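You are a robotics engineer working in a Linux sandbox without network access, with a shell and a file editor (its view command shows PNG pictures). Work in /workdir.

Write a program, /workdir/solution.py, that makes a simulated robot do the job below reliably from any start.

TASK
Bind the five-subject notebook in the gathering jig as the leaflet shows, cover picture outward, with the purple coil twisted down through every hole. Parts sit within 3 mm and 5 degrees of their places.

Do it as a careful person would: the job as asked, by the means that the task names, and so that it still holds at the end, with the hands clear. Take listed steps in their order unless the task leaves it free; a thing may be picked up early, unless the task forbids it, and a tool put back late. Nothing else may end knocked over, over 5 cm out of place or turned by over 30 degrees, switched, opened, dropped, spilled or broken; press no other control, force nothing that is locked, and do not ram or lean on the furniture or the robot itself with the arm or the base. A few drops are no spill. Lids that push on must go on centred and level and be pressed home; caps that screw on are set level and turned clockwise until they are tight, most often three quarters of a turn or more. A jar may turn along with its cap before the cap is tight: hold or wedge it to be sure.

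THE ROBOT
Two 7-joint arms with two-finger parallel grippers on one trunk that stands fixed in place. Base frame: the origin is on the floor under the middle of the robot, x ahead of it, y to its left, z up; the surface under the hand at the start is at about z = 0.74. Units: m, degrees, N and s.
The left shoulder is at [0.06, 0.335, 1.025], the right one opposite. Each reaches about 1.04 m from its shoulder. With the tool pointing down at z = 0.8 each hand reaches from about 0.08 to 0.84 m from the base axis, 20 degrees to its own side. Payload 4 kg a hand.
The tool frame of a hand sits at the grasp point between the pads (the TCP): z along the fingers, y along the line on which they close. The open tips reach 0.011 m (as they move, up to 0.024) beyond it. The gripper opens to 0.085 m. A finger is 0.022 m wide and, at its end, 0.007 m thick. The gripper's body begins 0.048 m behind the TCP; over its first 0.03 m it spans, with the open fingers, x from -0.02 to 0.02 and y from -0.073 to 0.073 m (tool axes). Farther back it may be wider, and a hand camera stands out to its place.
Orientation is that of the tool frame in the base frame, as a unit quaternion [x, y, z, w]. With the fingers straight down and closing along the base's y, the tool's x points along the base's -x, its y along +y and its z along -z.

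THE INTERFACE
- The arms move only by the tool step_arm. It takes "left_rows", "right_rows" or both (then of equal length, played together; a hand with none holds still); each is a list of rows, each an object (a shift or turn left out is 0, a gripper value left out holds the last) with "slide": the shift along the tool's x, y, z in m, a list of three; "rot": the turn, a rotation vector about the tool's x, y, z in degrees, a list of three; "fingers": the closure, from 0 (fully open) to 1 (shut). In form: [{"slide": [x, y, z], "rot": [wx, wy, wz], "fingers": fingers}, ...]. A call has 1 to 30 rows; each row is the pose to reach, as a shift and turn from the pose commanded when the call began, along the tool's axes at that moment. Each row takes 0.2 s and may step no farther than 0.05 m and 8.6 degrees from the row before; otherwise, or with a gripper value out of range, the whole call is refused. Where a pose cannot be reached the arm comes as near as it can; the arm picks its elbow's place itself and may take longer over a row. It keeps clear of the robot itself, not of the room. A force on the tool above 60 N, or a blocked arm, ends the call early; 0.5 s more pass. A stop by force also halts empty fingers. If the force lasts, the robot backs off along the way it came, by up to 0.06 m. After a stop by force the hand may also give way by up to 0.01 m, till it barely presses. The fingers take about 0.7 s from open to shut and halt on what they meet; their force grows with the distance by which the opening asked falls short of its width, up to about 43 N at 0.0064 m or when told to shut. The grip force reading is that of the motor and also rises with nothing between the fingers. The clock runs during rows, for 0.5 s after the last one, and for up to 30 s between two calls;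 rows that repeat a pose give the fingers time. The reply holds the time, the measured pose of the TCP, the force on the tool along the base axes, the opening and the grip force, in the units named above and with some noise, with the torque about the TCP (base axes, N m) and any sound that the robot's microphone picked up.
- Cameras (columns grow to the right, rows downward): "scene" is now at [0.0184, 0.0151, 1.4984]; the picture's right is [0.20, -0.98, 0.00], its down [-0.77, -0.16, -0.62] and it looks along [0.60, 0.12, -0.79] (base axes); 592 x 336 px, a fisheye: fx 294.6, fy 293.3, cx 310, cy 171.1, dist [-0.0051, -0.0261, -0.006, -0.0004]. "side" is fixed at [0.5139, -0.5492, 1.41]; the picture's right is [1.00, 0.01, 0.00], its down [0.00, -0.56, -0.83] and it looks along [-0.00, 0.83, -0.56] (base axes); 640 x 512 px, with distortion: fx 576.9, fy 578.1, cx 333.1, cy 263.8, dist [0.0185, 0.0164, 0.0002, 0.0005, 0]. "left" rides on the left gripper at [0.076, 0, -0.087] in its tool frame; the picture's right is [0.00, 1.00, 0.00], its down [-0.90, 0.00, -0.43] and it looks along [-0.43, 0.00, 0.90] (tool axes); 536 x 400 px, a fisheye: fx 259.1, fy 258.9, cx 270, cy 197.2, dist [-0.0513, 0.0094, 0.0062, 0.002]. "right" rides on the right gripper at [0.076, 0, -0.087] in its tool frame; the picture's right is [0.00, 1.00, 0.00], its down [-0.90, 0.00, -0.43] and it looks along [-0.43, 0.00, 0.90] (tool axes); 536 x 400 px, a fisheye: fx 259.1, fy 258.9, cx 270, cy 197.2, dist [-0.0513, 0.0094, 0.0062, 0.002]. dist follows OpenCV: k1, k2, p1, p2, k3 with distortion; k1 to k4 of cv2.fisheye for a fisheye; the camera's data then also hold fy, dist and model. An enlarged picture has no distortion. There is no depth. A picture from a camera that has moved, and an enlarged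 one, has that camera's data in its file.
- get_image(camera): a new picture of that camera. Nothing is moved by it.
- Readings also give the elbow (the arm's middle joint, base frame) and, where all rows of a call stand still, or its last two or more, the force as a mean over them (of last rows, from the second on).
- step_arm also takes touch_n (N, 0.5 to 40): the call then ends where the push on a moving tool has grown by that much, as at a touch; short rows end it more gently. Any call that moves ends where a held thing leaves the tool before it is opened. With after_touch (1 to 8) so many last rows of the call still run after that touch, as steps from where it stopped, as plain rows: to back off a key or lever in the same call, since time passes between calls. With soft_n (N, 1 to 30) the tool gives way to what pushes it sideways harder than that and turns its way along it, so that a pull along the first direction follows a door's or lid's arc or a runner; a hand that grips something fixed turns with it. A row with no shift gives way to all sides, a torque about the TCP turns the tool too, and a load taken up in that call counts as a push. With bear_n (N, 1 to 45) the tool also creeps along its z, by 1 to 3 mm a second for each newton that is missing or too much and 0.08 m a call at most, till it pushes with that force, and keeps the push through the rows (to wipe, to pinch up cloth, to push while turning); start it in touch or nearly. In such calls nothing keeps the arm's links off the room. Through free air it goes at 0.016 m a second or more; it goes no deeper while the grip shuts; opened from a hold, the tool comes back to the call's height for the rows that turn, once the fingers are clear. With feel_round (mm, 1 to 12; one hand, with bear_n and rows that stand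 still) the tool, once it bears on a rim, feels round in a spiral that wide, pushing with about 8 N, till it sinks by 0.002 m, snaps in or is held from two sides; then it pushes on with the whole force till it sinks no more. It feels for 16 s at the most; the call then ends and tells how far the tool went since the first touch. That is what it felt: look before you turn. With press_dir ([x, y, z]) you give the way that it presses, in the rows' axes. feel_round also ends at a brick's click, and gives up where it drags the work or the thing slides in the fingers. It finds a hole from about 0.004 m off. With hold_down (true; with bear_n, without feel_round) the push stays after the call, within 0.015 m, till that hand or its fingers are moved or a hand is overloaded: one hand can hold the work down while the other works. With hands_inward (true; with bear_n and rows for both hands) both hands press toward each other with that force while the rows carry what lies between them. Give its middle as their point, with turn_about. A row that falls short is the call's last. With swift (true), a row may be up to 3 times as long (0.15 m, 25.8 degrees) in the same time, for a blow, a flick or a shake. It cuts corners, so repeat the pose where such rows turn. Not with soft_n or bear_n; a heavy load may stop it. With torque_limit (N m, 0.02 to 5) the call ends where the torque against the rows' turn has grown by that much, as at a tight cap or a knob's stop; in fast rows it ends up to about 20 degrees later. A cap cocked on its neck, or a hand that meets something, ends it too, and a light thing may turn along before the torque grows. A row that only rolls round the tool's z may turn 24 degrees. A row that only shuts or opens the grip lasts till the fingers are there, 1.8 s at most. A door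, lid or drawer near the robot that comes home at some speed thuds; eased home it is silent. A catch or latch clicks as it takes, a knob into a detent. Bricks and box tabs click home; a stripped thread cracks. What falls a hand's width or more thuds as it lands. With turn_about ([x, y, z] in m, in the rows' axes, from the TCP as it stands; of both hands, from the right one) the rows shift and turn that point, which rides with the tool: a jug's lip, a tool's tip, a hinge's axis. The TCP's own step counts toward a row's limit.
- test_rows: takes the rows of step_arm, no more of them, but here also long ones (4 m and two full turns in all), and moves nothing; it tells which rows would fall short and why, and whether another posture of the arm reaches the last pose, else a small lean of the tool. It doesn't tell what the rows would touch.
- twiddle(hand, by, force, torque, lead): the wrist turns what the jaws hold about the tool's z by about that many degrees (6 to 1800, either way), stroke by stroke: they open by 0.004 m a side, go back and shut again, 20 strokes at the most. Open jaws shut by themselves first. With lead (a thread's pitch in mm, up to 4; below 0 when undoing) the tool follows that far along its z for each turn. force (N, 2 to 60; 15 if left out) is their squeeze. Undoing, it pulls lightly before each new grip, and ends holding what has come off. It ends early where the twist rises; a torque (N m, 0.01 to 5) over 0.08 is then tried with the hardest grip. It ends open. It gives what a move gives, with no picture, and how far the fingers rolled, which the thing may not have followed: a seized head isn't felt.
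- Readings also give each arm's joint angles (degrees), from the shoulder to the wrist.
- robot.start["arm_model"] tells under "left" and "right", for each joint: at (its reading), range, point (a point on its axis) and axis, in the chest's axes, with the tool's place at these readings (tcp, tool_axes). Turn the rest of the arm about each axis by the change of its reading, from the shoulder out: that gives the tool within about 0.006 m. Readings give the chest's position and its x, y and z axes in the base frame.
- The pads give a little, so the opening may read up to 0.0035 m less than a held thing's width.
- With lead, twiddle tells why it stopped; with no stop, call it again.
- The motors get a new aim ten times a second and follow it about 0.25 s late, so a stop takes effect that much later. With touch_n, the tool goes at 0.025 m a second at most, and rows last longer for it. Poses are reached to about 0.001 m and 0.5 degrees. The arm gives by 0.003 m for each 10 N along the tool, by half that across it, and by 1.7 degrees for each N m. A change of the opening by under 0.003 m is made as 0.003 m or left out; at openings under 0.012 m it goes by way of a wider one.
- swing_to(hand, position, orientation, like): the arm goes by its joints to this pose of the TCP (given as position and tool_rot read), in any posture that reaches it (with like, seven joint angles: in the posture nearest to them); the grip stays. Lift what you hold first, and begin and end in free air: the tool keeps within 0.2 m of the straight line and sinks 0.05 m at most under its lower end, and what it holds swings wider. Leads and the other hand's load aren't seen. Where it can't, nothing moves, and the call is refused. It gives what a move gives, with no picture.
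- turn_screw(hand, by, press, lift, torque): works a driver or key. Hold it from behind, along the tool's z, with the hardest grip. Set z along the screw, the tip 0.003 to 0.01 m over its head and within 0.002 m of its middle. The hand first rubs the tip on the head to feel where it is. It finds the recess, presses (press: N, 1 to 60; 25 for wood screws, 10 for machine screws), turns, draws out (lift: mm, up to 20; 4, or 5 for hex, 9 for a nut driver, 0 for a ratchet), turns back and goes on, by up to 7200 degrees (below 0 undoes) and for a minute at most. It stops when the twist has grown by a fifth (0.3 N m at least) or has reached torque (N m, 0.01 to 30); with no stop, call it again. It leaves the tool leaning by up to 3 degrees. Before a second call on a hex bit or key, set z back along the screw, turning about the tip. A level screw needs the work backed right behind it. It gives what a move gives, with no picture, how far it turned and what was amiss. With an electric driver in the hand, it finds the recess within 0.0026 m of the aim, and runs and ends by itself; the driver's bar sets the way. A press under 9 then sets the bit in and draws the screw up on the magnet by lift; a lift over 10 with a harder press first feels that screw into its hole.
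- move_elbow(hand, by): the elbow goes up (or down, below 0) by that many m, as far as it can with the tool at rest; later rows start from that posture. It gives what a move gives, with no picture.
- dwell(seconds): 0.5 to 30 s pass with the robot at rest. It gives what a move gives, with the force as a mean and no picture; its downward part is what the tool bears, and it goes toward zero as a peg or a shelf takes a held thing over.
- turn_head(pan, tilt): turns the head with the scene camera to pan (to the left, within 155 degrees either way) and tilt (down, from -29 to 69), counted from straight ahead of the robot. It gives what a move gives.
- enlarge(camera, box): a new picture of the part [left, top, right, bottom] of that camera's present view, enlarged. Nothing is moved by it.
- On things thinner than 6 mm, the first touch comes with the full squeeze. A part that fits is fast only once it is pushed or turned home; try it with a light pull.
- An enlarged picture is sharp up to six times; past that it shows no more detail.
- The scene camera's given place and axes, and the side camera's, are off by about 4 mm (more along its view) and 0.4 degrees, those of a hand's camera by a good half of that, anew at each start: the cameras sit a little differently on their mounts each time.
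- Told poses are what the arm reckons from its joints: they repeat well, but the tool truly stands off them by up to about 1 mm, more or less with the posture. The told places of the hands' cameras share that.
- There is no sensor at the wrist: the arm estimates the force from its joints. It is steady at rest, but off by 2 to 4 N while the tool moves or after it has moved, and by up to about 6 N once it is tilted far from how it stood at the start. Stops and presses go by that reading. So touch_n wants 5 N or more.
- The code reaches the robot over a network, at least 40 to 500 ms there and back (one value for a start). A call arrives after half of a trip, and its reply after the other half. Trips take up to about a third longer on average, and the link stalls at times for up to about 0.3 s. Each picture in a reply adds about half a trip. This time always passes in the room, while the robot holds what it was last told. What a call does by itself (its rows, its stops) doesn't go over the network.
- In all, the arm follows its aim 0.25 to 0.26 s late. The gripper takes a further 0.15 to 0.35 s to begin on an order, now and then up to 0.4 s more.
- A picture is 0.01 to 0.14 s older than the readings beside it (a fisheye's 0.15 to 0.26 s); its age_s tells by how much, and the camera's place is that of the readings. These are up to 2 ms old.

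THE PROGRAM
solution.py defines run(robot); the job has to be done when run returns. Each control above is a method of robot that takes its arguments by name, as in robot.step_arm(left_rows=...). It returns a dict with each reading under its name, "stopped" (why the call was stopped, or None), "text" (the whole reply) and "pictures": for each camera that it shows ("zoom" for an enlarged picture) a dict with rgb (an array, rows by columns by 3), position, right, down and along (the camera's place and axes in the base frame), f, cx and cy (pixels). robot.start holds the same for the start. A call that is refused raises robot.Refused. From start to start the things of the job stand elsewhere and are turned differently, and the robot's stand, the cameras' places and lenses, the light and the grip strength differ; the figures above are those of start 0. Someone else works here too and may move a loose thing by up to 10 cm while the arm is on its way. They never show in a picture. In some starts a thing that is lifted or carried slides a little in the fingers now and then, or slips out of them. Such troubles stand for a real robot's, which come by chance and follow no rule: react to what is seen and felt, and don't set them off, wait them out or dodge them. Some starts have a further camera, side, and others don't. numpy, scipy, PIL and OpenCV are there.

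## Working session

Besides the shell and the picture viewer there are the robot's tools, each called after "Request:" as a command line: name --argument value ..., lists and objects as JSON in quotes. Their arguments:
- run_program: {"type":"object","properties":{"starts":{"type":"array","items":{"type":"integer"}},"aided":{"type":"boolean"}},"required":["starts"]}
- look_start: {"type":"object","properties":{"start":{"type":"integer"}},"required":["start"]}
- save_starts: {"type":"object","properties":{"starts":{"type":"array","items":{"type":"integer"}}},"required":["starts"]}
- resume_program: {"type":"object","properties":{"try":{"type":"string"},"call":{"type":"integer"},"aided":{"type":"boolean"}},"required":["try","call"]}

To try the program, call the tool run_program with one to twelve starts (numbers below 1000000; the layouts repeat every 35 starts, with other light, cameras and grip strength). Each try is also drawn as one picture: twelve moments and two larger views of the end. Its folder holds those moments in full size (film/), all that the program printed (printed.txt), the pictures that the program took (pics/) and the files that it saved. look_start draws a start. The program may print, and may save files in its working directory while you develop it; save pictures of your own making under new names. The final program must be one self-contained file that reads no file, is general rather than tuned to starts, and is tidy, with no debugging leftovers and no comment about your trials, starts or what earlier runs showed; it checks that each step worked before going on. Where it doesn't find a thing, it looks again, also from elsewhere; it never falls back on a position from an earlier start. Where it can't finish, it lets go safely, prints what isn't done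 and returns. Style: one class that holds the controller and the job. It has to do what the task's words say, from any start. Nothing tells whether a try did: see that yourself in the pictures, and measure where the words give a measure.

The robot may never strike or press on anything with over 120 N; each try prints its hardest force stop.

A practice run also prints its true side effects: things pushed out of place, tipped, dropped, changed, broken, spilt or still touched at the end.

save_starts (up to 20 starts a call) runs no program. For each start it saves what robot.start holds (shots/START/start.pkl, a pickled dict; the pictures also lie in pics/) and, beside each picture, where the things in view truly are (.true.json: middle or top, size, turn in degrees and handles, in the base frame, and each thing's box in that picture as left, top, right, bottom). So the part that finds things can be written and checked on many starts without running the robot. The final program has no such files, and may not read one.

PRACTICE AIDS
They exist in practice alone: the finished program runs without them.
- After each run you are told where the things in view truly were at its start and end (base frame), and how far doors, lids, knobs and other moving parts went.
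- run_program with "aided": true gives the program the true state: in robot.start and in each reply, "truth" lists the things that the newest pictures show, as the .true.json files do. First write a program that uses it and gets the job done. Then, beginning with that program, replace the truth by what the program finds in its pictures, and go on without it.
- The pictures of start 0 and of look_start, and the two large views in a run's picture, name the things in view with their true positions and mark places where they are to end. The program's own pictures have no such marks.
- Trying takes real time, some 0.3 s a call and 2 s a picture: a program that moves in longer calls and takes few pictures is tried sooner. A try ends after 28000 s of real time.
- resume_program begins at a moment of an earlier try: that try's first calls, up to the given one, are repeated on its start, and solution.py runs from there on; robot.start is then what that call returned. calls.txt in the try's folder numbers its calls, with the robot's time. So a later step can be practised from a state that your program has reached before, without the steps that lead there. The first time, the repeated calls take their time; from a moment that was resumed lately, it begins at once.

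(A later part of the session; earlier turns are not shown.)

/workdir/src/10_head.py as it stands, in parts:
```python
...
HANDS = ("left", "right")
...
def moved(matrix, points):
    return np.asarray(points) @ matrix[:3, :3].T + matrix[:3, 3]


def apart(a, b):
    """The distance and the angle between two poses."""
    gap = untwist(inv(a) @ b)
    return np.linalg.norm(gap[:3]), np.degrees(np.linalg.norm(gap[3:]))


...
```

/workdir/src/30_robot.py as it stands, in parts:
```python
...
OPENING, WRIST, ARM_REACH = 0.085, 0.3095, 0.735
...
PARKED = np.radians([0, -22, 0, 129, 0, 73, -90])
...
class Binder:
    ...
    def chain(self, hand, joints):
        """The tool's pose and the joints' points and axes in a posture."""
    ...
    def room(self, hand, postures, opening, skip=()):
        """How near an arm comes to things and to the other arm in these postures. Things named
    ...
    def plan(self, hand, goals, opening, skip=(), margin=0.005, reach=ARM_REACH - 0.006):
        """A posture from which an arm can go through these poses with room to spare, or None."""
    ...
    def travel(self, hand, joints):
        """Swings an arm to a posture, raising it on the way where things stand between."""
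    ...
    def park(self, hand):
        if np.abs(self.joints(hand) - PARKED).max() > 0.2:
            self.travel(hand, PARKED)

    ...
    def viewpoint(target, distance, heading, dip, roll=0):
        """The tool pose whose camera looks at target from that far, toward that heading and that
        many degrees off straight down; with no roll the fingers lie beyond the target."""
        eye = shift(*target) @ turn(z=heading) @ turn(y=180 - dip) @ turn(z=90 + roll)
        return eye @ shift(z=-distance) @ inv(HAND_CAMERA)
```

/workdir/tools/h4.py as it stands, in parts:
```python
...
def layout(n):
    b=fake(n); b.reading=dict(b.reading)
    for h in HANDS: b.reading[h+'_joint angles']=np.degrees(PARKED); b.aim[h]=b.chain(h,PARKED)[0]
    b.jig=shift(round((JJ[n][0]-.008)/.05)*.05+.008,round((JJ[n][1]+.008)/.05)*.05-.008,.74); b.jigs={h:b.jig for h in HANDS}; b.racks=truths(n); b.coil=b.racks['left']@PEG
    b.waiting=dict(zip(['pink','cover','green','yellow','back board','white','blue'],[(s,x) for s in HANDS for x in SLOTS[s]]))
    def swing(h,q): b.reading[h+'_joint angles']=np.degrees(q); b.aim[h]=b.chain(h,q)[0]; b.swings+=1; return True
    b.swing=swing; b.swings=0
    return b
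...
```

Request:
run_program --starts '[1,12,7,18]' --aided true

```text
start 1: the program ran to its end; ended at 279 s after 109 calls; force stops 0; side effects: none; picture: runs/028_start1/film.png
truly, at the start (base frame, m): back board middle [0.597, 0.011, 0.829], turned -106.0 degrees; punched section middle [0.722, 0.453, 0.829], turned -59.0 degrees; punched section middle [0.716, -0.023, 0.829], turned -106.0 degrees; punched section middle [0.616, 0.39, 0.829], turned -59.0 degrees; punched section middle [0.537, 0.028, 0.829], turned -106.0 degrees; punched section middle [0.656, -0.006, 0.829], turned -106.0 degrees; front cover middle [0.669, 0.422, 0.829], turned -59.0 degrees; short binding coil middle [0.551, 0.351, 0.837], turned -59.0 degrees; sample board middle [0.563, -0.178, 0.755], turned -90.0 degrees; collating rack middle [0.617, 0.005, 0.77], turned -106.0 degrees; sample board middle [0.563, -0.26, 0.755], turned -90.0 degrees
truly, at the end (base frame, m): back board middle [0.67, 0.19, 0.843], turned -90.0 degrees; punched section middle [0.668, 0.195, 0.843], turned -90.0 degrees; punched section middle [0.666, 0.195, 0.844], turned -90.0 degrees; punched section middle [0.616, 0.39, 0.829], turned -59.0 degrees; punched section middle [0.527, 0.03, 0.829], turned -105.0 degrees; punched section middle [0.646, -0.003, 0.829], turned -105.0 degrees; front cover middle [0.669, 0.422, 0.829], turned -59.0 degrees; short binding coil middle [0.551, 0.351, 0.837], turned -59.0 degrees; collating rack middle [0.607, 0.008, 0.77], turned -105.0 degrees; collating rack middle [0.634, 0.401, 0.78], turned -59.0 degrees; leaflet middle [0.97, 0.089, 0.873], turned -95.0 degrees
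 [-6.68 -5.36  0.22] 0.77 sheet [-0.04  0.05  0.01  0.01 -0.35 -0.1 ] 0.76 True
   [n006 t165]
plan green left 0 -1 30 [-7. 43.  2. 52.  3. 75. 67.]
 find green left rack [-1.12 -0.31  0.03] 0.72 sheet [ 0.05 -0.29  0.01  0.03 -0.01  0.08] 0.71 True
   [n007 t180]
 find green left rack [-0.16  0.56  0.03] 0.75 sheet [-0.08 -0.64 -0.04  0.02  0.03 -0.01] 0.73 True
   [n008 t182]
shut l 187.5 [0.7206, 0.4516, 0.9154] F [0.3, 1.2, 0.0] T [-0.06, 0.02, 0.09] w 0.0023 j7 70.0 
 held [ 0.51  0.08 -0.8  -0.03 -0.25  0.13] 0.90
   [n009 t194]
in True l 199.5 [0.6721, 0.1886, 0.9433] F [-0.1, 1.1, 0.6] T [0.02, 0.09, 0.03] w 0.0023 j7 74.4 
 stack [-0.43  0.29 -0.27  0.28  1.14  0.59] 0.45 True
   [n010 t203]
   T b(-1.1 1.1 -0.5|0 80) p(-3.0 6.1 -0.8|0 80)
 find blue None rack [-1.71 -0.4  -0.01] 0.84 sheet [ 0.02 -0.1  -0.   -0.05 -0.12 -0.21] 0.83 True
   [n011 t203]
 find yellow None rack [0.01 0.07 0.  ] 0.83 sheet [ 0.04 -0.15 -0.    0.18 -1.03 -0.3 ] 0.74 True
   [n012 t203]
plan yellow left 5 1 30 [  31.   25.   -1.   84.   -1.   59. -105.]
 find yellow left rack [ 2.    0.99 -0.  ] 0.78 sheet [ 0.32  0.27  0.04  0.12 -0.31  0.09] 0.92 True
   [n013 t218]
 find yellow left rack [-0.76 -0.18  0.02] 0.80 sheet [ 0.3   0.4  -0.01  0.15 -0.13  0.01] 0.88 True
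   [n014 t220]
shut l 225.3 [0.5371, 0.0303, 0.9157] F [0.6, 1.3, 1.5] T [0.0, 0.16, 0.04] w 0.0023 j7 -101.6 
 find blue None rack [ 7.6  -0.67  0.27] 0.77 sheet [ 0.01 -0.01  0.01 -0.02  0.04  0.26] 0.97 True
   [n015 t232]
plan blue right -60 1 15 [-16.  52. -37.  76. -42.  43.  99.]
 find blue right rack [1.   0.69 0.01] 0.71 sheet [-0.04  1.27  0.01 -0.05  0.75  0.16] 0.64 True
   [n016 t247]
 find blue right rack [-0.04 -0.33 -0.01] 0.69 sheet [-0.28  0.2  -0.   -0.06  0.89  0.83] 0.63 True
   [n017 t250]
shut r 254.9 [0.7075, -0.0416, 0.9033] F [2.6, 1.1, 0.6] T [-0.18, 0.3, 0.41] w 0.0023 j7 97.8 
 held [-0.45 -0.08 -0.71  0.34 -0.05 -0.04] 0.85
   [n018 t261]
in True r 266.4 [0.679, 0.1686, 0.9432] F [3.4, 0.8, -0.2] T [-0.13, 0.21, 0.48] w 0.0023 j7 80.9 
 stack [-0.16  5.07  0.43 -0.21  0.74  1.86] 0.84 True
   [n019 t270]
   T b(-1.1 1.1 -0.5|0 80) p(-3.0 6.1 -0.8|0 80) p(-5.2 6.1 -0.2|0 80) p(-139.5 -158.9 -39.1|-15 79)
 find pink None rack [-1.61 -0.86 -0.07] 0.85 sheet [-0.08 -0.    0.04  0.03 -0.46  0.04] 0.83 True
   [n020 t270]
 find pink None rack [ 0.13 -0.11  0.  ] 0.84 sheet [-0.07 -0.    0.04  0.03 -0.44  0.05] 0.83 True
   [n021 t270]
SETBACK the left rack is out of reach
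end 270.1

start 12: the program ran to its end; ended at 301 s after 147 calls; force stops 0; side effects: none; picture: runs/028_start12/film.png
truly, at the start (base frame, m): back board middle [0.599, -0.074, 0.829], turned -106.0 degrees; punched section middle [0.76, 0.318, 0.829], turned -105.0 degrees; punched section middle [0.718, -0.108, 0.829], turned -106.0 degrees; punched section middle [0.641, 0.351, 0.829], turned -105.0 degrees; punched section middle [0.539, -0.057, 0.829], turned -106.0 degrees; punched section middle [0.659, -0.091, 0.829], turned -106.0 degrees; front cover middle [0.701, 0.335, 0.829], turned -105.0 degrees; short binding coil middle [0.568, 0.371, 0.837], turned -105.0 degrees; sample board middle [0.563, -0.228, 0.755], turned -90.0 degrees; sample board middle [0.563, -0.31, 0.755], turned -90.0 degrees; collating rack middle [0.619, -0.08, 0.77], turned -106.0 degrees; drying rack middle [0.641, -0.31, 0.747], turned -90.0 degrees; sample board middle [0.563, -0.392, 0.755], turned -91.0 degrees; sample board middle [0.719, -0.228, 0.755], turned -91.0 degrees; collating rack middle [0.661, 0.346, 0.78], turned -105.0 degrees; sample board middle [0.719, -0.31, 0.755], turned -89.0 degrees
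truly, at the end (base frame, m): back board middle [0.67, 0.153, 0.843], turned -90.0 degrees; punched section middle [0.668, 0.143, 0.843], turned -90.0 degrees; punched section middle [0.666, 0.143, 0.844], turned -90.0 degrees; punched section middle [0.663, 0.145, 0.844], turned -90.0 degrees; punched section middle [0.661, 0.144, 0.845], turned -90.0 degrees; punched section middle [0.658, 0.147, 0.845], turned -90.0 degrees; front cover middle [0.701, 0.335, 0.829], turned -105.0 degrees; short binding coil middle [0.568, 0.371, 0.837], turned -105.0 degrees; collating rack middle [0.619, -0.08, 0.77], turned -106.0 degrees; collating rack middle [0.661, 0.346, 0.78], turned -105.0 degrees; leaflet middle [0.973, 0.248, 0.873], turned -85.0 degrees; sample board middle [0.563, -0.228, 0.755], turned -90.0 degrees
  0.1   0.2   0.07] 0.81 True
   [n018 t223]
shut r 227.1 [0.6333, 0.3348, 0.9089] F [0.6, 1.3, 0.0] T [-0.1, -0.05, 0.06] w 0.0024 j7 44.3 
 held [-3.85 -0.11  4.75  0.22 -0.91  0.22] 0.89
   [n019 t233]
in True r 237.9 [0.6669, 0.1206, 0.9525] F [0.2, 1.3, 0.1] T [-0.08, -0.19, 0.21] w 0.0024 j7 73.0 
 stack [-0.14  5.6   0.29  0.13 -0.49  0.19] 0.82 True
   [n020 t241]
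   T b(-1.1 14.1 -0.5|0 80) p(-3.0 4.1 -0.8|0 80) p(-5.2 4.1 -0.2|0 80) p(-8.1 6.1 -0.7|0 80)
 find yellow None rack [0.34 1.83 0.02] 0.86 sheet [ 0.01 -0.01  0.01  0.02 -0.   -0.24] 0.95 True
   [n021 t241]
plan yellow right -45 1 30 [-17.  22. -36. 114. -54.  26. 110.]
 find yellow right rack [-0.2  -0.77  0.03] 0.81 sheet [-0.04 -0.17  0.01  0.03 -0.01 -0.27] 0.88 True
   [n022 t249]
 find yellow right rack [ 0.41 -0.16  0.07] 0.78 sheet [-0.04 -0.1   0.02  0.06  0.08 -0.08] 0.88 True
   [n023 t251]
shut r 255.7 [0.5314, -0.0737, 0.9083] F [0.3, 0.3, 0.5] T [-0.23, -0.35, 0.15] w 0.0024 j7 106.0 
 held [ 2.23 -0.07 -1.13  0.17  0.18  0.08] 0.89
   [n024 t261]
in True r 266.6 [0.6634, 0.1211, 0.9446] F [-0.9, 2.7, 0.1] T [-0.08, -0.26, 0.04] w 0.0024 j7 74.7 
 stack [-0.21  4.55  0.24  0.13 -0.4   0.24] 0.80 True
   [n025 t270]
   T b(-1.1 14.1 -0.5|0 80) p(-3.0 4.1 -0.8|0 80) p(-5.2 4.1 -0.2|0 80) p(-8.1 6.1 -0.7|0 80) p(-10.3 5.1 -0.1|0 80)
 find white None rack [-0.5   1.06 -0.08] 0.79 sheet [-0.11 -0.2   0.03 -0.02 -0.2   0.06] 0.80 True
   [n026 t270]
plan white right -45 1 30 [-15.  34. -29.  92. -39.  36. 101.]
 find white right rack [ 0.35 -0.26 -0.02] 0.74 sheet [-0.09 -0.33  0.02  0.    0.01 -0.09] 0.76 True
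   [n027 t274]
 find white right rack [ 0.2   0.34 -0.02] 0.76 sheet [-0.18 -0.43  0.02  0.    0.14 -0.01] 0.73 True
   [n028 t276]
shut r 281.5 [0.6513, -0.1065, 0.9091] F [0.6, -0.7, 1.0] T [-0.21, -0.19, 0.24] w 0.0024 j7 94.6 
 held [-0.26 -0.07 -0.41  0.17  0.36 -0.67] 0.76
   [n029 t287]
in True r 292.3 [0.6642, 0.1225, 0.9465] F [0.6, 2.1, -1.6] T [-0.1, -0.17, 0.16] w 0.0024 j7 73.4 
 stack [-0.37  6.84  0.56 -0.03  0.41  0.89] 0.93 True
   [n030 t295]
   T b(-1.1 14.1 -0.5|0 80) p(-3.0 4.1 -0.8|0 80) p(-5.2 4.1 -0.2|0 80) p(-8.1 6.1 -0.7|0 80) p(-10.3 5.1 -0.1|0 80) p(-13.2 8.1 -0.6|0 80)
 find cover None rack [ 0.95  1.05 -0.31] 0.58 sheet [ 0.04  0.13  0.01  0.13 -0.32  0.34] 0.58 True
   [n031 t295]
 find cover None rack [ 0.04 -0.15 -0.01] 0.61 sheet [ 0.04  0.12  0.01  0.12 -0.34  0.37] 0.61 True
   [n032 t295]
SETBACK the left rack is out of reach
end 295.4

start 7: the program crashed; ended at 109 s after 31 calls; force stops 0; side effects: none; picture: runs/028_start7/film.png
truly, at the start (base frame, m): back board middle [0.483, -0.037, 0.829], turned -89.0 degrees; punched section middle [0.69, 0.301, 0.829], turned -102.0 degrees; punched section middle [0.607, -0.035, 0.829], turned -89.0 degrees; punched section middle [0.569, 0.327, 0.829], turned -102.0 degrees; punched section middle [0.421, -0.037, 0.829], turned -89.0 degrees; punched section middle [0.545, -0.036, 0.829], turned -89.0 degrees; front cover middle [0.63, 0.314, 0.829], turned -102.0 degrees; short binding coil middle [0.495, 0.342, 0.837], turned -102.0 degrees; collating rack middle [0.504, -0.036, 0.77], turned -89.0 degrees; sample board middle [0.463, -0.228, 0.755], turned -90.0 degrees; sample board middle [0.619, -0.228, 0.755], turned -91.0 degrees; collating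 rack middle [0.59, 0.322, 0.78], turned -102.0 degrees; sample board middle [0.463, -0.31, 0.755], turned -90.0 degrees; drying rack middle [0.541, -0.31, 0.747], turned -90.0 degrees; sample board middle [0.619, -0.31, 0.755], turned -89.0 degrees; sample board middle [0.463, -0.392, 0.755], turned -91.0 degrees
truly, at the end (base frame, m): back board middle [0.483, -0.037, 0.829], turned -89.0 degrees; punched section middle [0.69, 0.301, 0.829], turned -102.0 degrees; punched section middle [0.607, -0.035, 0.829], turned -89.0 degrees; punched section middle [0.569, 0.327, 0.829], turned -102.0 degrees; punched section middle [0.421, -0.037, 0.829], turned -89.0 degrees; punched section middle [0.545, -0.036, 0.829], turned -89.0 degrees; front cover middle [0.63, 0.314, 0.829], turned -102.0 degrees; short binding coil middle [0.495, 0.342, 0.837], turned -102.0 degrees; collating rack middle [0.504, -0.036, 0.77], turned -89.0 degrees; collating rack middle [0.59, 0.322, 0.78], turned -102.0 degrees
search left 0.72 [594.18 323.3  740.     0.     0.   -12.  ]
search right 0.72 [504.48 -38.69 740.     0.     0.     0.  ]
tune left 4 [557.22 142.64 741.73   0.06   0.03   0.01] [ 1.42 -1.28  0.63 -0.01 -0.03 -0.24] 0.9
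Traceback (most recent call last):
  File "solution.py", line 1116, in run
    b.survey(); print('surveyed',b.reading['time_s'])
    ~~~~~~~~^^
  File "solution.py", line 755, in survey
    self.tune(hand)
    ~~~~~~~~~^^^^^^
  File "solution.py", line 778, in tune
    self.travel(hand, joints)
    ~~~~~~~~~~~^^^^^^^^^^^^^^
  File "solution.py", line 686, in travel
    if not all(self.swing(hand, stop) for stop in stops[1:]):
           ~~~^^^^^^^^^^^^^^^^^^^^^^^^^^^^^^^^^^^^^^^^^^^^^^
  File "solution.py", line 686, in <genexpr>
    if not all(self.swing(hand, stop) for stop in stops[1:]):
               ~~~~~~~~~~^^^^^^^^^^^^
  File "solution.py", line 669, in swing
    self.reading = self.robot.swing_to(
                   ~~~~~~~~~~~~~~~~~~~^
Refused: it found no way there; nothing moved

start 18: the program ran to its end; ended at 372 s after 179 calls; force stops 0; side effects: none; picture: runs/028_start18/film.png
truly, at the start (base frame, m): back board middle [0.656, -0.047, 0.829], turned -80.0 degrees; punched section middle [0.715, 0.402, 0.829], turned -81.0 degrees; punched section middle [0.778, -0.027, 0.829], turned -80.0 degrees; punched section middle [0.593, 0.382, 0.829], turned -81.0 degrees; punched section middle [0.594, -0.058, 0.829], turned -80.0 degrees; punched section middle [0.717, -0.037, 0.829], turned -80.0 degrees; front cover middle [0.654, 0.392, 0.829], turned -81.0 degrees; short binding coil middle [0.518, 0.37, 0.837], turned -81.0 degrees
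truly, at the end (base frame, m): back board middle [0.665, 0.139, 0.844], turned -90.0 degrees; punched section middle [0.67, 0.139, 0.843], turned -90.0 degrees; punched section middle [0.667, 0.139, 0.843], turned -90.0 degrees; punched section middle [0.663, 0.139, 0.844], turned -90.0 degrees; punched section middle [0.661, 0.139, 0.845], turned -90.0 degrees; punched section middle [0.659, 0.139, 0.845], turned -90.0 degrees; front cover middle [0.656, 0.139, 0.845], turned -90.0 degrees; short binding coil middle [0.518, 0.37, 0.837], turned -81.0 degrees; collating rack middle [0.614, 0.385, 0.78], turned -81.0 degrees; leaflet middle [0.965, 0.191, 0.873], turned -97.0 degrees; collating rack middle [0.677, -0.044, 0.77], turned -80.0 degrees; sample board middle [0.563, -0.31, 0.755], turned -90.0 degrees; sample board middle [0.563, -0.392, 0.755], turned -91.0 degrees
ft rack [-0.76  0.03 -0.05] 0.51 sheet [-0.04  1.63  0.03  0.07  0.04 -0.81] 0.77 True
   [n028 t292]
shut l 296.5 [0.7215, -0.0225, 0.9122] F [-0.4, -0.6, -0.4] T [-0.08, 0.05, 0.19] w 0.0022 j7 63.3 
 held [ 1.63  0.03  0.32 -0.07 -0.36 -0.01] 0.91
   [n029 t302]
in True l 307.2 [0.6722, 0.1524, 0.9487] F [-0.6, 3.6, 0.1] T [-0.1, -0.13, 0.14] w 0.0022 j7 83.7 
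 stack [ 0.15  4.21  0.21  0.11 -0.77  0.08] 0.97 True
   [n030 t310]
   T b(-6.2 1.1 -0.4|0 80) p(-1.1 4.1 -0.5|0 80) p(-4.0 1.1 -1.0|0 80) p(-8.1 3.1 -0.7|0 80) p(-10.3 0.1 -0.1|0 80) p(-13.2 4.1 -0.6|0 80)
 find cover None rack [ 1.57 -1.3  -0.07] 0.72 sheet [-0.    0.01  0.01  0.12 -0.19 -0.26] 0.84 True
   [n031 t310]
plan cover left 0 -1 30 [-5. 31.  0. 73.  1. 65. 86.]
 find cover left rack [ 0.36 -1.52  0.07] 0.67 sheet [-0.1   0.19  0.03  0.17  0.15  0.31] 0.75 True
   [n032 t318]
 find cover left rack [-0.1   0.49 -0.04] 0.63 sheet [-0.29 -0.04  0.    0.13  0.14 -0.06] 0.74 True
   [n033 t320]
shut l 324.7 [0.6541, 0.39, 0.9156] F [-3.4, 0.8, -0.6] T [-0.08, -0.48, 0.21] w 0.0015 j7 86.0 
 held [-1.4  -0.02 -0.29  0.21 -0.14  0.36] 0.88
   [n034 t331]
in True l 336.3 [0.6705, 0.1374, 0.9463] F [1.1, 0.3, -0.7] T [0.11, 0.08, 0.13] w 0.0015 j7 71.5 
 stack [ 0.06  2.51 -0.04 -0.03 -0.59 -0.49] 0.88 False
   [n035 t340]
   T b(-6.2 1.1 -0.4|0 80) p(-1.1 4.1 -0.5|0 80) p(-4.0 1.1 -1.0|0 80) p(-8.1 3.1 -0.7|0 80) p(-10.3 0.1 -0.1|0 80) p(-12.2 4.1 -0.4|0 80) f(-15.2 3.1 -0.9|0 80)
tamp 25 1
pre l 356.4 [0.6647, 0.2136, 0.8392] F [-0.5, 0.2, 0.7] T [0.01, 0.01, 0.17] w 0.0 j7 -87.2 
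tamp l 358.9 [0.6656, 0.2117, 0.8388] F [-1.7, 3.8, 1.2] T [-0.04, -0.02, 0.2] w 0.0 j7 -87.5 
[ 0.44  2.11  0.2  -0.04  0.14  0.29]
   T b(-6.2 0.1 -0.4|0 80) p(-1.1 0.1 -0.5|0 80) p(-4.0 0.1 -1.0|0 80) p(-8.1 0.1 -0.7|0 80) p(-10.3 0.1 -0.1|0 80) p(-13.2 4.1 -0.6|0 80) f(-15.2 3.1 -0.9|0 80)
pre l 364.6 [0.6583, 0.2135, 0.8403] F [-0.9, 0.4, 0.2] T [-0.14, -0.03, 0.1] w 0.0 j7 -87.4 
tamp l 367.4 [0.6578, 0.2118, 0.8402] F [-2.1, 3.5, 0.8] T [-0.09, 0.04, 0.04] w 0.0 j7 -87.7 
[-0.3   2.2   0.18 -0.05  0.29  0.17]
   T b(-5.2 0.1 -0.2|0 80) p(-1.1 0.1 -0.5|0 80) p(-4.0 0.1 -1.0|0 80) p(-7.2 0.1 -0.5|0 80) p(-10.3 0.1 -0.1|0 80) p(-12.2 0.1 -0.4|0 80) f(-14.2 0.1 -0.8|0 80)
 stack [ 0.51  0.47 -0.54 -0.07 -0.38 -0.9 ] 0.88 False
   [n036 t372]
   T b(-6.2 0.1 -0.4|0 80) p(-1.1 0.1 -0.5|0 80) p(-4.0 0.1 -1.0|0 80) p(-8.1 0.1 -0.7|0 80) p(-10.3 0.1 -0.1|0 80) p(-12.2 0.1 -0.4|0 80) f(-15.2 0.1 -0.9|0 80)
end 371.6
```

```bash
cd /workdir/runs; grep -v '^   \[n' 028_start18/printed.txt | head -60 | cut -c1-200; echo; grep -v '^   \[n' 028_start12/printed.txt | head -24 | cut -c1-200; tail -5 028_start7/calls.txt | cut -c1-400
```

```text
search left 0.76 [611.87 389.66 740.     0.     0.     9.  ]
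search right 0.64 [678.39 -40.34 740.     0.     0.     9.  ]
tune left 4 [657.66 142.23 741.3    0.1    0.05  -0.07] [ 0.01 -0.26  3.68 -0.28  0.15 -0.21] 0.86
tune right 4 [658.16 142.83 740.25   0.09  -0.     0.02] [ 0.42 -3.24 -0.04 -0.35  0.02  0.02] 0.85
scene [ 4.85  0.33 -0.14  0.02 -0.02  0.33]
surveyed 119.8
 find back board None rack [-1.69 -4.63 -0.34] 0.76 sheet [-0.09  0.16 -0.03 -0.05  0.23  0.09] 0.67 True
plan back board left 15 1 30 [  30.   42.   -2.   55.   -4.   65. -128.]
 find back board left rack [-1.44 -0.1  -0.05] 0.69 sheet [ 0.06  0.09 -0.01 -0.06 -0.22 -0.08] 0.66 True
 find back board left rack [-0.42  0.05 -0.01] 0.73 sheet [ 0.08 -0.2  -0.03  0.02 -0.06 -0.17] 0.75 True
shut l 134.3 [0.6519, -0.041, 0.9147] F [-1.4, -0.7, 0.1] T [0.06, -0.32, 0.1] w 0.0015 j7 -124.0 
 held [-1.33 -0.02 -0.63 -0.15  0.06  0.13] 0.86
in True l 145.4 [0.6736, 0.1461, 0.9464] F [0.4, 1.9, -1.0] T [-0.01, 0.05, 0.09] w 0.0015 j7 -98.7 
 stack [ 0.15  1.48  0.22 -1.2  -1.89 -0.13] 0.37 False
   T b(-21.9 1.1 -3.1|0 97)
 find green None rack [ 0.28 -5.23 -0.38] 0.71 sheet [ 0.01 -0.01 -0.    0.03 -0.03  0.04] 0.85 True
plan green left 0 -1 45 [-5. 34.  1. 70.  1. 58. 86.]
 find green left rack [ 1.08 -1.31  0.01] 0.69 sheet [-0.14 -0.3   0.03  0.06  0.25  0.34] 0.75 True
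 find green left rack [-0.26  0.74 -0.01] 0.69 sheet [-0.19 -0.53 -0.01  0.05  0.2   0.02] 0.65 True
shut l 168.9 [0.7148, 0.3999, 0.9155] F [-0.5, 0.6, -0.7] T [-0.11, -0.04, 0.06] w 0.0022 j7 86.7 
 held [-1.22  0.01 -0.94  0.65 -0.07 -0.05] 0.65
in True l 180.8 [0.6607, 0.1378, 0.946] F [-1.4, 1.3, -0.8] T [0.17, -0.25, 0.03] w 0.0022 j7 69.8 
 stack [-0.23  3.   -0.    0.06  0.3   0.4 ] 0.66 True
   T b(-22.1 1.1 -2.2|0 94) p(-1.1 4.1 -0.5|0 80)
 find blue None rack [ 0.79 -0.39  0.06] 0.76 sheet [-0.04  0.22  0.02  0.02 -0.29 -0.32] 0.82 True
plan blue left 45 -1 30 [ 10.  51.  -5.  53. -42.  56.  91.]
 find blue left rack [ 1.39 -1.79 -0.06] 0.69 sheet [ 0.01 -1.29  0.03  0.06  0.16 -0.5 ] 0.69 True
 find blue left rack [-1.21 -0.08 -0.03] 0.74 sheet [ 0.15 -0.65  0.04  0.11  0.39 -0.44] 0.84 True
shut l 198.4 [0.7745, -0.0128, 0.9084] F [0.0, 0.5, 1.5] T [-0.08, 0.18, 0.06] w 0.0022 j7 78.0 
 held [-1.69 -0.01 -0.9   0.21  0.08  0.04] 0.53
in True l 209.5 [0.6691, 0.1535, 0.9484] F [-1.4, 2.9, -0.2] T [-0.31, -0.18, 0.28] w 0.0022 j7 101.0 
 stack [ 0.03  0.7   0.15  0.25 -1.24 -0.23] 0.72 False
   T b(-6.2 1.1 -0.4|0 80) p(-1.1 4.1 -0.5|0 80) p(-4.2 1.1 -0.0|0 80)
 find pink None rack [-0.    0.51  0.04] 0.72 sheet [-0.02 -0.11  0.02  0.16 -0.24  0.35] 0.90 True
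plan pink left 0 1 45 [ -4.  18.   0.  96.   2.  48. -97.]
 find pink left rack [-0.99  2.17  0.05] 0.69 sheet [-0.07  0.45  0.1   0.17  0.   -0.  ] 0.72 True
 find pink left rack [-0.54 -0.66  0.  ] 0.70 sheet [-0.27 -0.47  0.14  0.11  0.08 -0.32] 0.74 True
shut l 235.5 [0.5905, 0.3817, 0.9162] F [-2.1, -0.2, -0.9] T [0.07, -0.39, 0.12] w 0.0022 j7 -93.2 
 held [-0.53 -0.07 -1.4  -0.07  0.    0.26] 0.93
in True l 246.8 [0.6567, 0.1393, 0.9458] F [-1.0, 1.1, 0.6] T [0.28, -0.17, 0.1] w 0.0022 j7 -114.4 
 stack [ 0.03  3.22  0.03 -0.    0.01 -0.  ] 0.93 True
   T b(-6.2 1.1 -0.4|0 80) p(-1.1 4.1 -0.5|0 80) p(-4.0 1.1 -1.0|0 80) p(-8.1 3.1 -0.7|0 80)
 find yellow None rack [0.13 1.65 0.01] 0.67 sheet [ 0.02  0.08  0.   -0.07 -0.17 -0.29] 0.93 True
plan yellow left 10 1 30 [  38.   37.    1.   63.    1.   65. -136.]
 find yellow left rack [-0.62  0.27 -0.23] 0.60 sheet [ 0.07  0.12  0.01 -0.08 -0.11 -0.19] 0.83 True
 find yellow left rack [ 0.09 -0.76 -0.06] 0.59 sheet [-0.13  0.35 -0.03 -0.08 -0.19 -0.15] 0.83 True
shut l 263.3 [0.5912, -0.0536, 0.9152] F [-2.6, -0.6, -0.8] T [0.04, -0.34, 0.17] w 0.0022 j7 -129.0 
 held [-0.97 -0.04 -1.78  0.08  0.17  0.27] 0.88
in True l 274.5 [0.6646, 0.1436, 0.9473] F [-1.4, -0.5, 0.8] T [0.23, -0.15, 0.15] w 0.0022 j7 -101.3 
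 stack [-0.03  0.39  0.19  0.05 -0.54  0.01] 0.88 True
   T b(-6.2 1.1 -0.4|0 80) p(-1.1 4.1 -0.5|0 80) p(-4.0 1.1 -1.0|0 80) p(-8.1 3.1 -0.7|0 80) p(-10.3 0.1 -0.1|0 80)
 find white None rack [ 0.75 -0.06  0.82] 0.43 sheet [-0.08  0.51  0.03  0.02 -0.26 -0.73] 0.85 True
plan white left 30 -1 15 [ 15.  54. -11.  36. -17.  74.  63.]
 find white left rack [ 1.29 -0.18  0.03] 0.46 sheet [ 0.06  0.9   0.04  0.04  0.   -0.83] 0.68 True
 find white left rack [-0.76  0.03 -0.05] 0.51 sheet [-0.04  1.63  0.03  0.07  0.04 -0.81] 0.77 True
shut l 296.5 [0.7215, -0.0225, 0.9122] F [-0.4, -0.6, -0.4] T [-0.08, 0.05, 0.19] w 0.0022 j7 63.3 
 held [ 1.63  0.03  0.32 -0.07 -0.36 -0.01] 0.91
in True l 307.2 [0.6722, 0.1524, 0.9487] F [-0.6, 3.6, 0.1] T [-0.1, -0.13, 0.14] w 0.0022 j7 83.7 
 stack [ 0.15  4.21  0.21  0.11 -0.77  0.08] 0.97 True
   T b(-6.2 1.1 -0.4|0 80) p(-1.1 4.1 -0.5|0 80) p(-4.0 1.1 -1.0|0 80) p(-8.1 3.1 -0.7|0 80) p(-10.3 0.1 -0.1|0 80) p(-13.2 4.1 -0.6|0 80)

search left 0.73 [658.68 344.28 740.     0.     0.   -15.  ]
search right 0.67 [615.31 -77.72 740.     0.     0.   -15.  ]
tune left 4 [656.39 142.49 742.11   0.08   0.07  -0.03] [-0.39  0.12  2.77 -0.07  0.14 -0.11] 0.87
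tune right 4 [656.85 141.99 739.89   0.05   0.09   0.03] [ 1.07 -1.61  1.77 -0.11  0.01 -0.08] 0.87
scene [-0.6  -1.37 -3.11  0.07 -0.01 -0.06]
surveyed 119.2
 find back board None rack [1.05 0.69 0.02] 0.81 sheet [ 0.   -0.02 -0.04 -0.18  0.12 -0.09] 0.69 True
plan back board left 15 1 30 [  29.   39.   -5.   61.   -9.   66. -102.]
 find back board left rack [-0.84  1.06  0.02] 0.72 sheet [-0.08 -0.32 -0.06 -0.15  0.04 -0.03] 0.76 True
 find back board left rack [ 0.12 -0.34 -0.02] 0.73 sheet [ 0.04 -0.59 -0.07 -0.11  0.   -0.05] 0.78 True
shut l 132.5 [0.5981, -0.066, 0.9145] F [-0.2, -1.3, 2.7] T [0.51, -0.29, 0.26] w 0.0016 j7 -103.4 
 held [-1.33  0.01 -1.56  0.17  0.22  0.35] 0.89
in True l 143.6 [0.6721, 0.1463, 0.9471] F [-0.1, 0.0, 1.9] T [0.3, -0.13, 0.14] w 0.0016 j7 -97.9 
 stack [-0.16  1.33 -0.17 -0.19  0.14  0.19] 0.15 True
   T b(-1.1 14.1 -0.5|0 80)
 find green None rack [0.94 1.46 0.01] 0.61 sheet [ 0.01  0.01 -0.01 -0.02 -0.01 -0.2 ] 0.61 True
plan green left -15 1 45 [  9.  39.   6.  63.   9.  58. -86.]
 find green left rack [-1.79  1.93  0.05] 0.66 sheet [-0.18  0.4   0.11  0.1   0.07 -0.36] 0.76 True
 find green left rack [-0.25 -0.57 -0.08] 0.65 sheet [-0.07  0.56  0.05  0.01  0.14 -0.19] 0.74 True
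shut l 158.6 [0.7564, 0.3149, 0.9149] F [-1.3, -2.2, 1.2] T [0.28, -0.26, 0.05] w 0.0024 j7 -78.7 
 held [-1.15 -0.04 -2.42  0.17  0.32  0.24] 0.93
in True l 169.8 [0.6601, 0.1349, 0.9479] F [-1.7, 0.1, 0.7] T [0.1, -0.26, 0.1] w 0.0024 j7 -111.7 
 stack [-0.17  3.27  0.14  0.03  0.16  0.43] 0.87 True
   T b(-1.1 14.1 -0.5|0 80) p(-3.0 4.1 -0.8|0 80)
26 97.4 s swing_to
27 98.2 s step_arm
28 98.4 s enlarge
29 100.1 s swing_to
30 108.3 s swing_to
```

```bash
cd /workdir/runs; ls 028_start18 | head -60 | tr '\n' ' '; grep -n '\[n00[3-6]' 028_start18/printed.txt; sed -n 36,56p 028_start18/calls.txt; python - <<'EOF'
import cv2, numpy as np
a=cv2.imread('/workdir/runs/028_start18/n005.jpg'); b=cv2.imread('/workdir/runs/028_start12/n005.jpg'); c=cv2.imread('/workdir/runs/028_start18/n004.jpg')
cv2.imwrite('/workdir/v/a.png',np.concatenate([c,a,b],1))
EOF
```

```text
calls.txt film film.png n001.jpg n002.jpg n003.jpg n004.jpg n005.jpg n006.jpg n007.jpg n008.jpg n009.jpg n010.jpg n011.jpg n012.jpg n013.jpg n014.jpg n015.jpg n016.jpg n017.jpg n018.jpg n019.jpg n020.jpg n021.jpg n022.jpg n023.jpg n024.jpg n025.jpg n026.jpg n027.jpg n028.jpg n029.jpg n030.jpg n031.jpg n032.jpg n033.jpg n034.jpg n035.jpg n036.jpg pics printed.txt solution.py state.pkl 13:   [n003 t129]
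16:   [n004 t140]
19:   [n005 t149]
22:   [n006 t149]
36 119.8 s swing_to
37 120.4 s enlarge
38 120.8 s enlarge
39 125.4 s swing_to
40 126.9 s step_arm
41 127.1 s enlarge
42 127.5 s get_image
43 129.3 s step_arm
44 129.5 s enlarge
45 129.8 s get_image
46 132.6 s step_arm
47 134.3 s step_arm
48 139.9 s step_arm
49 140.1 s enlarge
50 142.1 s step_arm
51 145.4 s step_arm
52 146.7 s step_arm
53 148.8 s step_arm
54 149.1 s enlarge
55 149.4 s get_image
56 149.8 s enlarge
```

View /workdir/v/a.png

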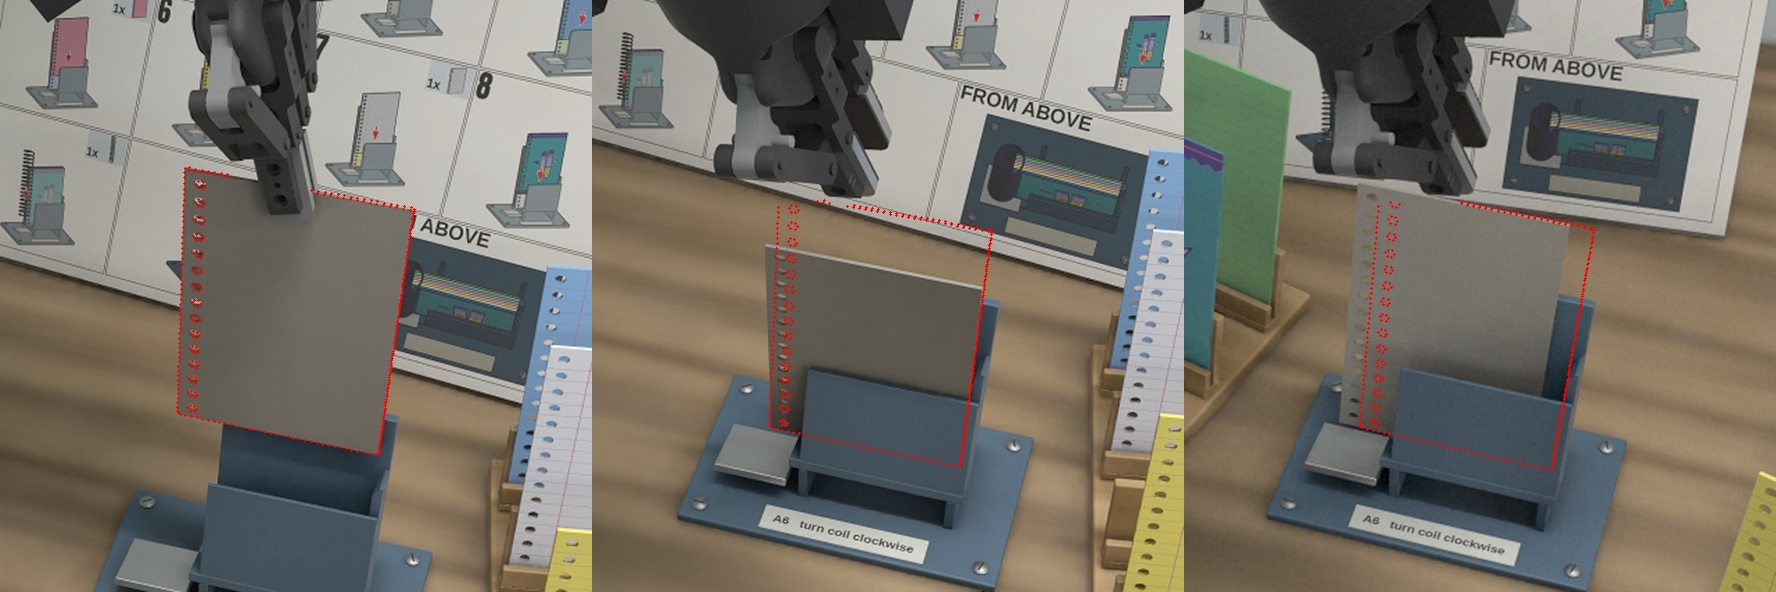

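```bash
cd /workdir; cat tools/h4.py | head -30; cat tools/lib.py; cat > /tmp/a.py <<'EOF'
exec(open('/workdir/tools/h4.py').read().split('\nfor ')[0])
b=layout(7); hand='right'
middle = moved(b.jig, (0, 0, 0.06))
for view in [b.viewpoint(middle, 0.33, heading, 30, roll) for heading in (0, 45, -45, 90, -90) for roll in (0, 60, -60, 120, -120, 180)]:
    q=b.plan(hand,[view],OPENING,margin=.035)
    if q is not None: break
print(np.degrees(q).round(), view[:3,3])
for s in np.linspace(0,1,11):
    j=PARKED+(q-PARKED)*s; P,pts,_=b.chain(hand,j); print(P[:3,3], pts[3], pts[5], round(b.room(hand,[j],.085),3))
EOF
python /tmp/a.py
```

```text
exec(open('/workdir/tools/lib.py').read())
import json
def truths(n):
    T={t['name']:t for f in glob.glob(f'/workdir/shots/{n%35}/pics/*.true.json') for t in json.load(open(f))['things']}
    return {s:shift(*T[k]['centre'][:2],.74)@turn(z=T[k]['yaw']+90)@shift(-o) for s,k,o in(('left','front cover',.041),('right','back board',-.021))}
JJ=np.load('/workdir/tools/jigs.npy')
def layout(n):
    b=fake(n); b.reading=dict(b.reading)
    for h in HANDS: b.reading[h+'_joint angles']=np.degrees(PARKED); b.aim[h]=b.chain(h,PARKED)[0]
    b.jig=shift(round((JJ[n][0]-.008)/.05)*.05+.008,round((JJ[n][1]+.008)/.05)*.05-.008,.74); b.jigs={h:b.jig for h in HANDS}; b.racks=truths(n); b.coil=b.racks['left']@PEG
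    b.waiting=dict(zip(['pink','cover','green','yellow','back board','white','blue'],[(s,x) for s in HANDS for x in SLOTS[s]]))
    def swing(h,q): b.reading[h+'_joint angles']=np.degrees(q); b.aim[h]=b.chain(h,q)[0]; b.swings+=1; return True
    b.swing=swing; b.swings=0
    return b
if __name__=='__main__':
  import io,contextlib
  for n in range(20):
    b=layout(n); t=time.time(); s=''
    for name in ORDER:
        side,slot=b.waiting[name]
        for k in range(3):
            with contextlib.redirect_stdout(io.StringIO()): P=b.plan_sheet(name,b.racks[side]@slot_place(slot))
            if P: break
            b.place_rack(side,b.racks[side]@shift(-.02)); s+=' PULL'
        if P:
            h,q,g,ti,le=P; b.swings=0; b.travel(h,q); s+=' %s%d/%d'%(h[0],le,ti)+'*'*(b.swings-1); b.swing(h,PARKED)
        del b.waiting[name]; b.gathered.append(name)
    try: b.plan_tamp()
    except Setback: s+=' notamp'
    print(n,s,'%.1fs'%(time.time()-t))
import sys,pickle,glob,time,os
exec(''.join(open('/workdir/src/'+f).read() for f in sorted(os.listdir('/workdir/src')) if f[0].isdigit())+open('/workdir/src/dev.py').read())
class Fake:
    class Refused(Exception): pass
def fake(n):
    r=Fake(); r.start=pickle.load(open(f'/workdir/shots/{n}/start.pkl','rb')); return Binder(r)
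tamp 25 1
0  l0/15 l0/30 l22/30 l0/15 l0/15 l10/15 l0/15 0.4s
tamp 25 1
1  l10/30 l0/30 r-60/15 l5/30 l0/30 l22/30 l0/30 3.8s
tamp 25 1
2  l45/30 l0/45 r-45/30 l0/45 l10/30 r-45/30 r-60/15 3.1s
tamp 25 1
3  l10/15 l0/15 r-45/15 l0/15 l0/15 l22/15 l0/15 0.4s
tamp 25 1
4  l30/15 l0/30 r-45/30 l0/15 l10/15 r-30/30 l0/15 0.5s
tamp 25 1
5  l0/15 l-15/30 l10/15 l0/15 l0/15 l0/15 l0/15 0.4s
tamp 25 1
6  l0/15 l0/15 l30/15 l0/15 l0/15 l15/15 l0/15 0.4s
tamp 25 1
7  l0/15 l0/15 l10/15 l0/15 l0/15 l0/15 l0/15 0.3s
tamp 25 1
8  l0/15 l5/30 l22/15 l0/15 l0/15 l10/15 l0/15 1.2s
tamp 25 1
9  l0/15 l0/15 l22/15 l0/15 l0/15 l10/15 l0/15 0.4s
tamp 25 1
10  l5/15 l-15/30 l30/15 l0/15 l0/15 l15/15 l0/15 0.4s
tamp 25 1
11  l5/30 l-15/45 l22/15 l0/30 l0/30 l5/30 l0/30 0.4s
tamp 25 1
12  l15/30 PULL l0/45 r-45/30 l0/45 l10/30 l45/30 l0/30 2.9s
tamp 25 1
13  l0/15 l0/15 l10/15 l0/15 l0/15 l0/15 l0/15 0.4s
tamp 25 1
14  l0/15 l0/15 r-30/15 l0/15 l0/15 l15/30 l0/15 0.5s
tamp 25 1
15  l5/15 l0/15 l22/15 l0/15 l0/15 l10/15 l0/15 0.4s
tamp 25 1
16  l0/15 l0/15 l15/15 l0/15 l0/15 l0/15 l0/15 0.4s
tamp 25 1
17  l10/30 l5/30 r-60/15 l0/45 l0/30 l22/15 l0/30 1.2s
tamp 25 1
18  l15/30 l0/45 l45/30 l0/45 l10/30 l30/30 l0/30 4.1s
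tamp 25 1
19  l15/15 PULL l0/30 l30/30 l0/15 l10/15 l15/30 l0/15 0.5s
[ 51.  45.   2.  46.   2.  86. 130.] [0.4755 0.142  1.005 ]
[ 0.2032 -0.3287  1.0134] [-0.0975 -0.3354  1.4148] [ 0.2031 -0.3288  1.3229] 0.249
[ 0.2531 -0.3132  1.0374] [-0.0498 -0.3452  1.4306] [ 0.2515 -0.3126  1.3469] 0.261
[ 0.3024 -0.289   1.0559] [-0.0005 -0.3464  1.4408] [ 0.299  -0.2878  1.3654] 0.225
[ 0.3493 -0.2561  1.0688] [ 0.0486 -0.3388  1.4452] [ 0.3439 -0.2543  1.3783] 0.197
[ 0.3918 -0.215   1.0759] [ 0.0956 -0.3226  1.4439] [ 0.3843 -0.2127  1.3853] 0.176
[ 0.4283 -0.1663  1.0774] [ 0.1389 -0.2985  1.4368] [ 0.4185 -0.1637  1.3867] 0.159
[ 0.4573 -0.1112  1.0732] [ 0.1769 -0.2674  1.424 ] [ 0.445  -0.1084  1.3824] 0.146
[ 0.4774 -0.0511  1.0636] [ 0.2082 -0.2306  1.4058] [ 0.4623 -0.0485  1.3727] 0.135
[0.4875 0.0124 1.0488] [ 0.2317 -0.1896  1.3823] [0.4696 0.0145 1.3578] 0.122
[0.487  0.0774 1.0291] [ 0.2467 -0.146   1.3539] [0.4661 0.0787 1.3379] 0.104
[0.4755 0.142  1.005 ] [ 0.2528 -0.1017  1.3209] [0.4515 0.1419 1.3135] 0.106
```

```bash
cd /workdir; cat runs/028_start7/calls.txt | tr '\n' ';'; cat > /tmp/a.py <<'EOF'
__name__='x'
exec(open('/workdir/tools/h4.py').read())
b=layout(7); 
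for hand in HANDS:
  middle = moved(b.jig, (0, 0, 0.06))
  views = [b.viewpoint(middle, 0.33, heading, 30, roll) for heading in (0, 45, -45, 90, -90) for roll in (0, 60, -60, 120, -120, 180)]
  used=[]
  while views and len(used)<4:
    views.sort(key=lambda view: sum(1 / (1 + apart(view, old)[1]) + 1 / (1 + 400 * apart(view, old)[0]) for old in used))
    view=views.pop(0); q=b.plan(hand,[view],OPENING,margin=.035)
    if q is not None:
        used.append(view); b.swings=0; b.travel(hand,q); print(hand,np.degrees(q).round(),view[:3,3],b.swings)
  b.park(hand)
EOF
python /tmp/a.py
```

```text
1 13.7 s swing_to;2 26.2 s swing_to;3 27.6 s turn_head;4 27.8 s get_image;5 28.0 s enlarge;6 28.5 s enlarge;7 30.0 s enlarge;8 31.7 s enlarge;9 44.9 s swing_to;10 45.7 s step_arm;11 45.9 s enlarge;12 58.4 s swing_to;13 59.2 s step_arm;14 59.4 s enlarge;15 61.8 s swing_to;16 63.8 s swing_to;17 64.7 s step_arm;18 64.8 s enlarge;19 71.1 s swing_to;20 71.9 s step_arm;21 72.1 s enlarge;22 78.4 s swing_to;23 90.6 s swing_to;24 91.5 s step_arm;25 91.7 s enlarge;26 97.4 s swing_to;27 98.2 s step_arm;28 98.4 s enlarge;29 100.1 s swing_to;30 108.3 s swing_to;left [ 26.  19.   0.  91.   2.  66. 154.] [0.4755 0.142  1.005 ] 1
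left [ 64.  51.  21.  60.  29.  88. -77.] [0.5311 0.0192 0.9817] 1
left [  8.  29.  -2.  76.  -3.  74. -99.] [0.558  0.2245 1.005 ] 2
left [31. 39.  2. 58.  3. 85. 60.] [0.558  0.0595 1.005 ] 1
right [ 51.  45.   2.  46.   2.  86. 130.] [0.4755 0.142  1.005 ] 1
right [ -9.  31. -46. 111. -38.   7.  36.] [0.5311 0.0192 0.9817] 1
right [ 100.   40.   36.   97.   49.   42. -110.] [0.4217 0.142  0.9739] 2
right [  8.  58. -16.  45. -33.  90. 142.] [0.5849 0.0192 0.9817] 3
```

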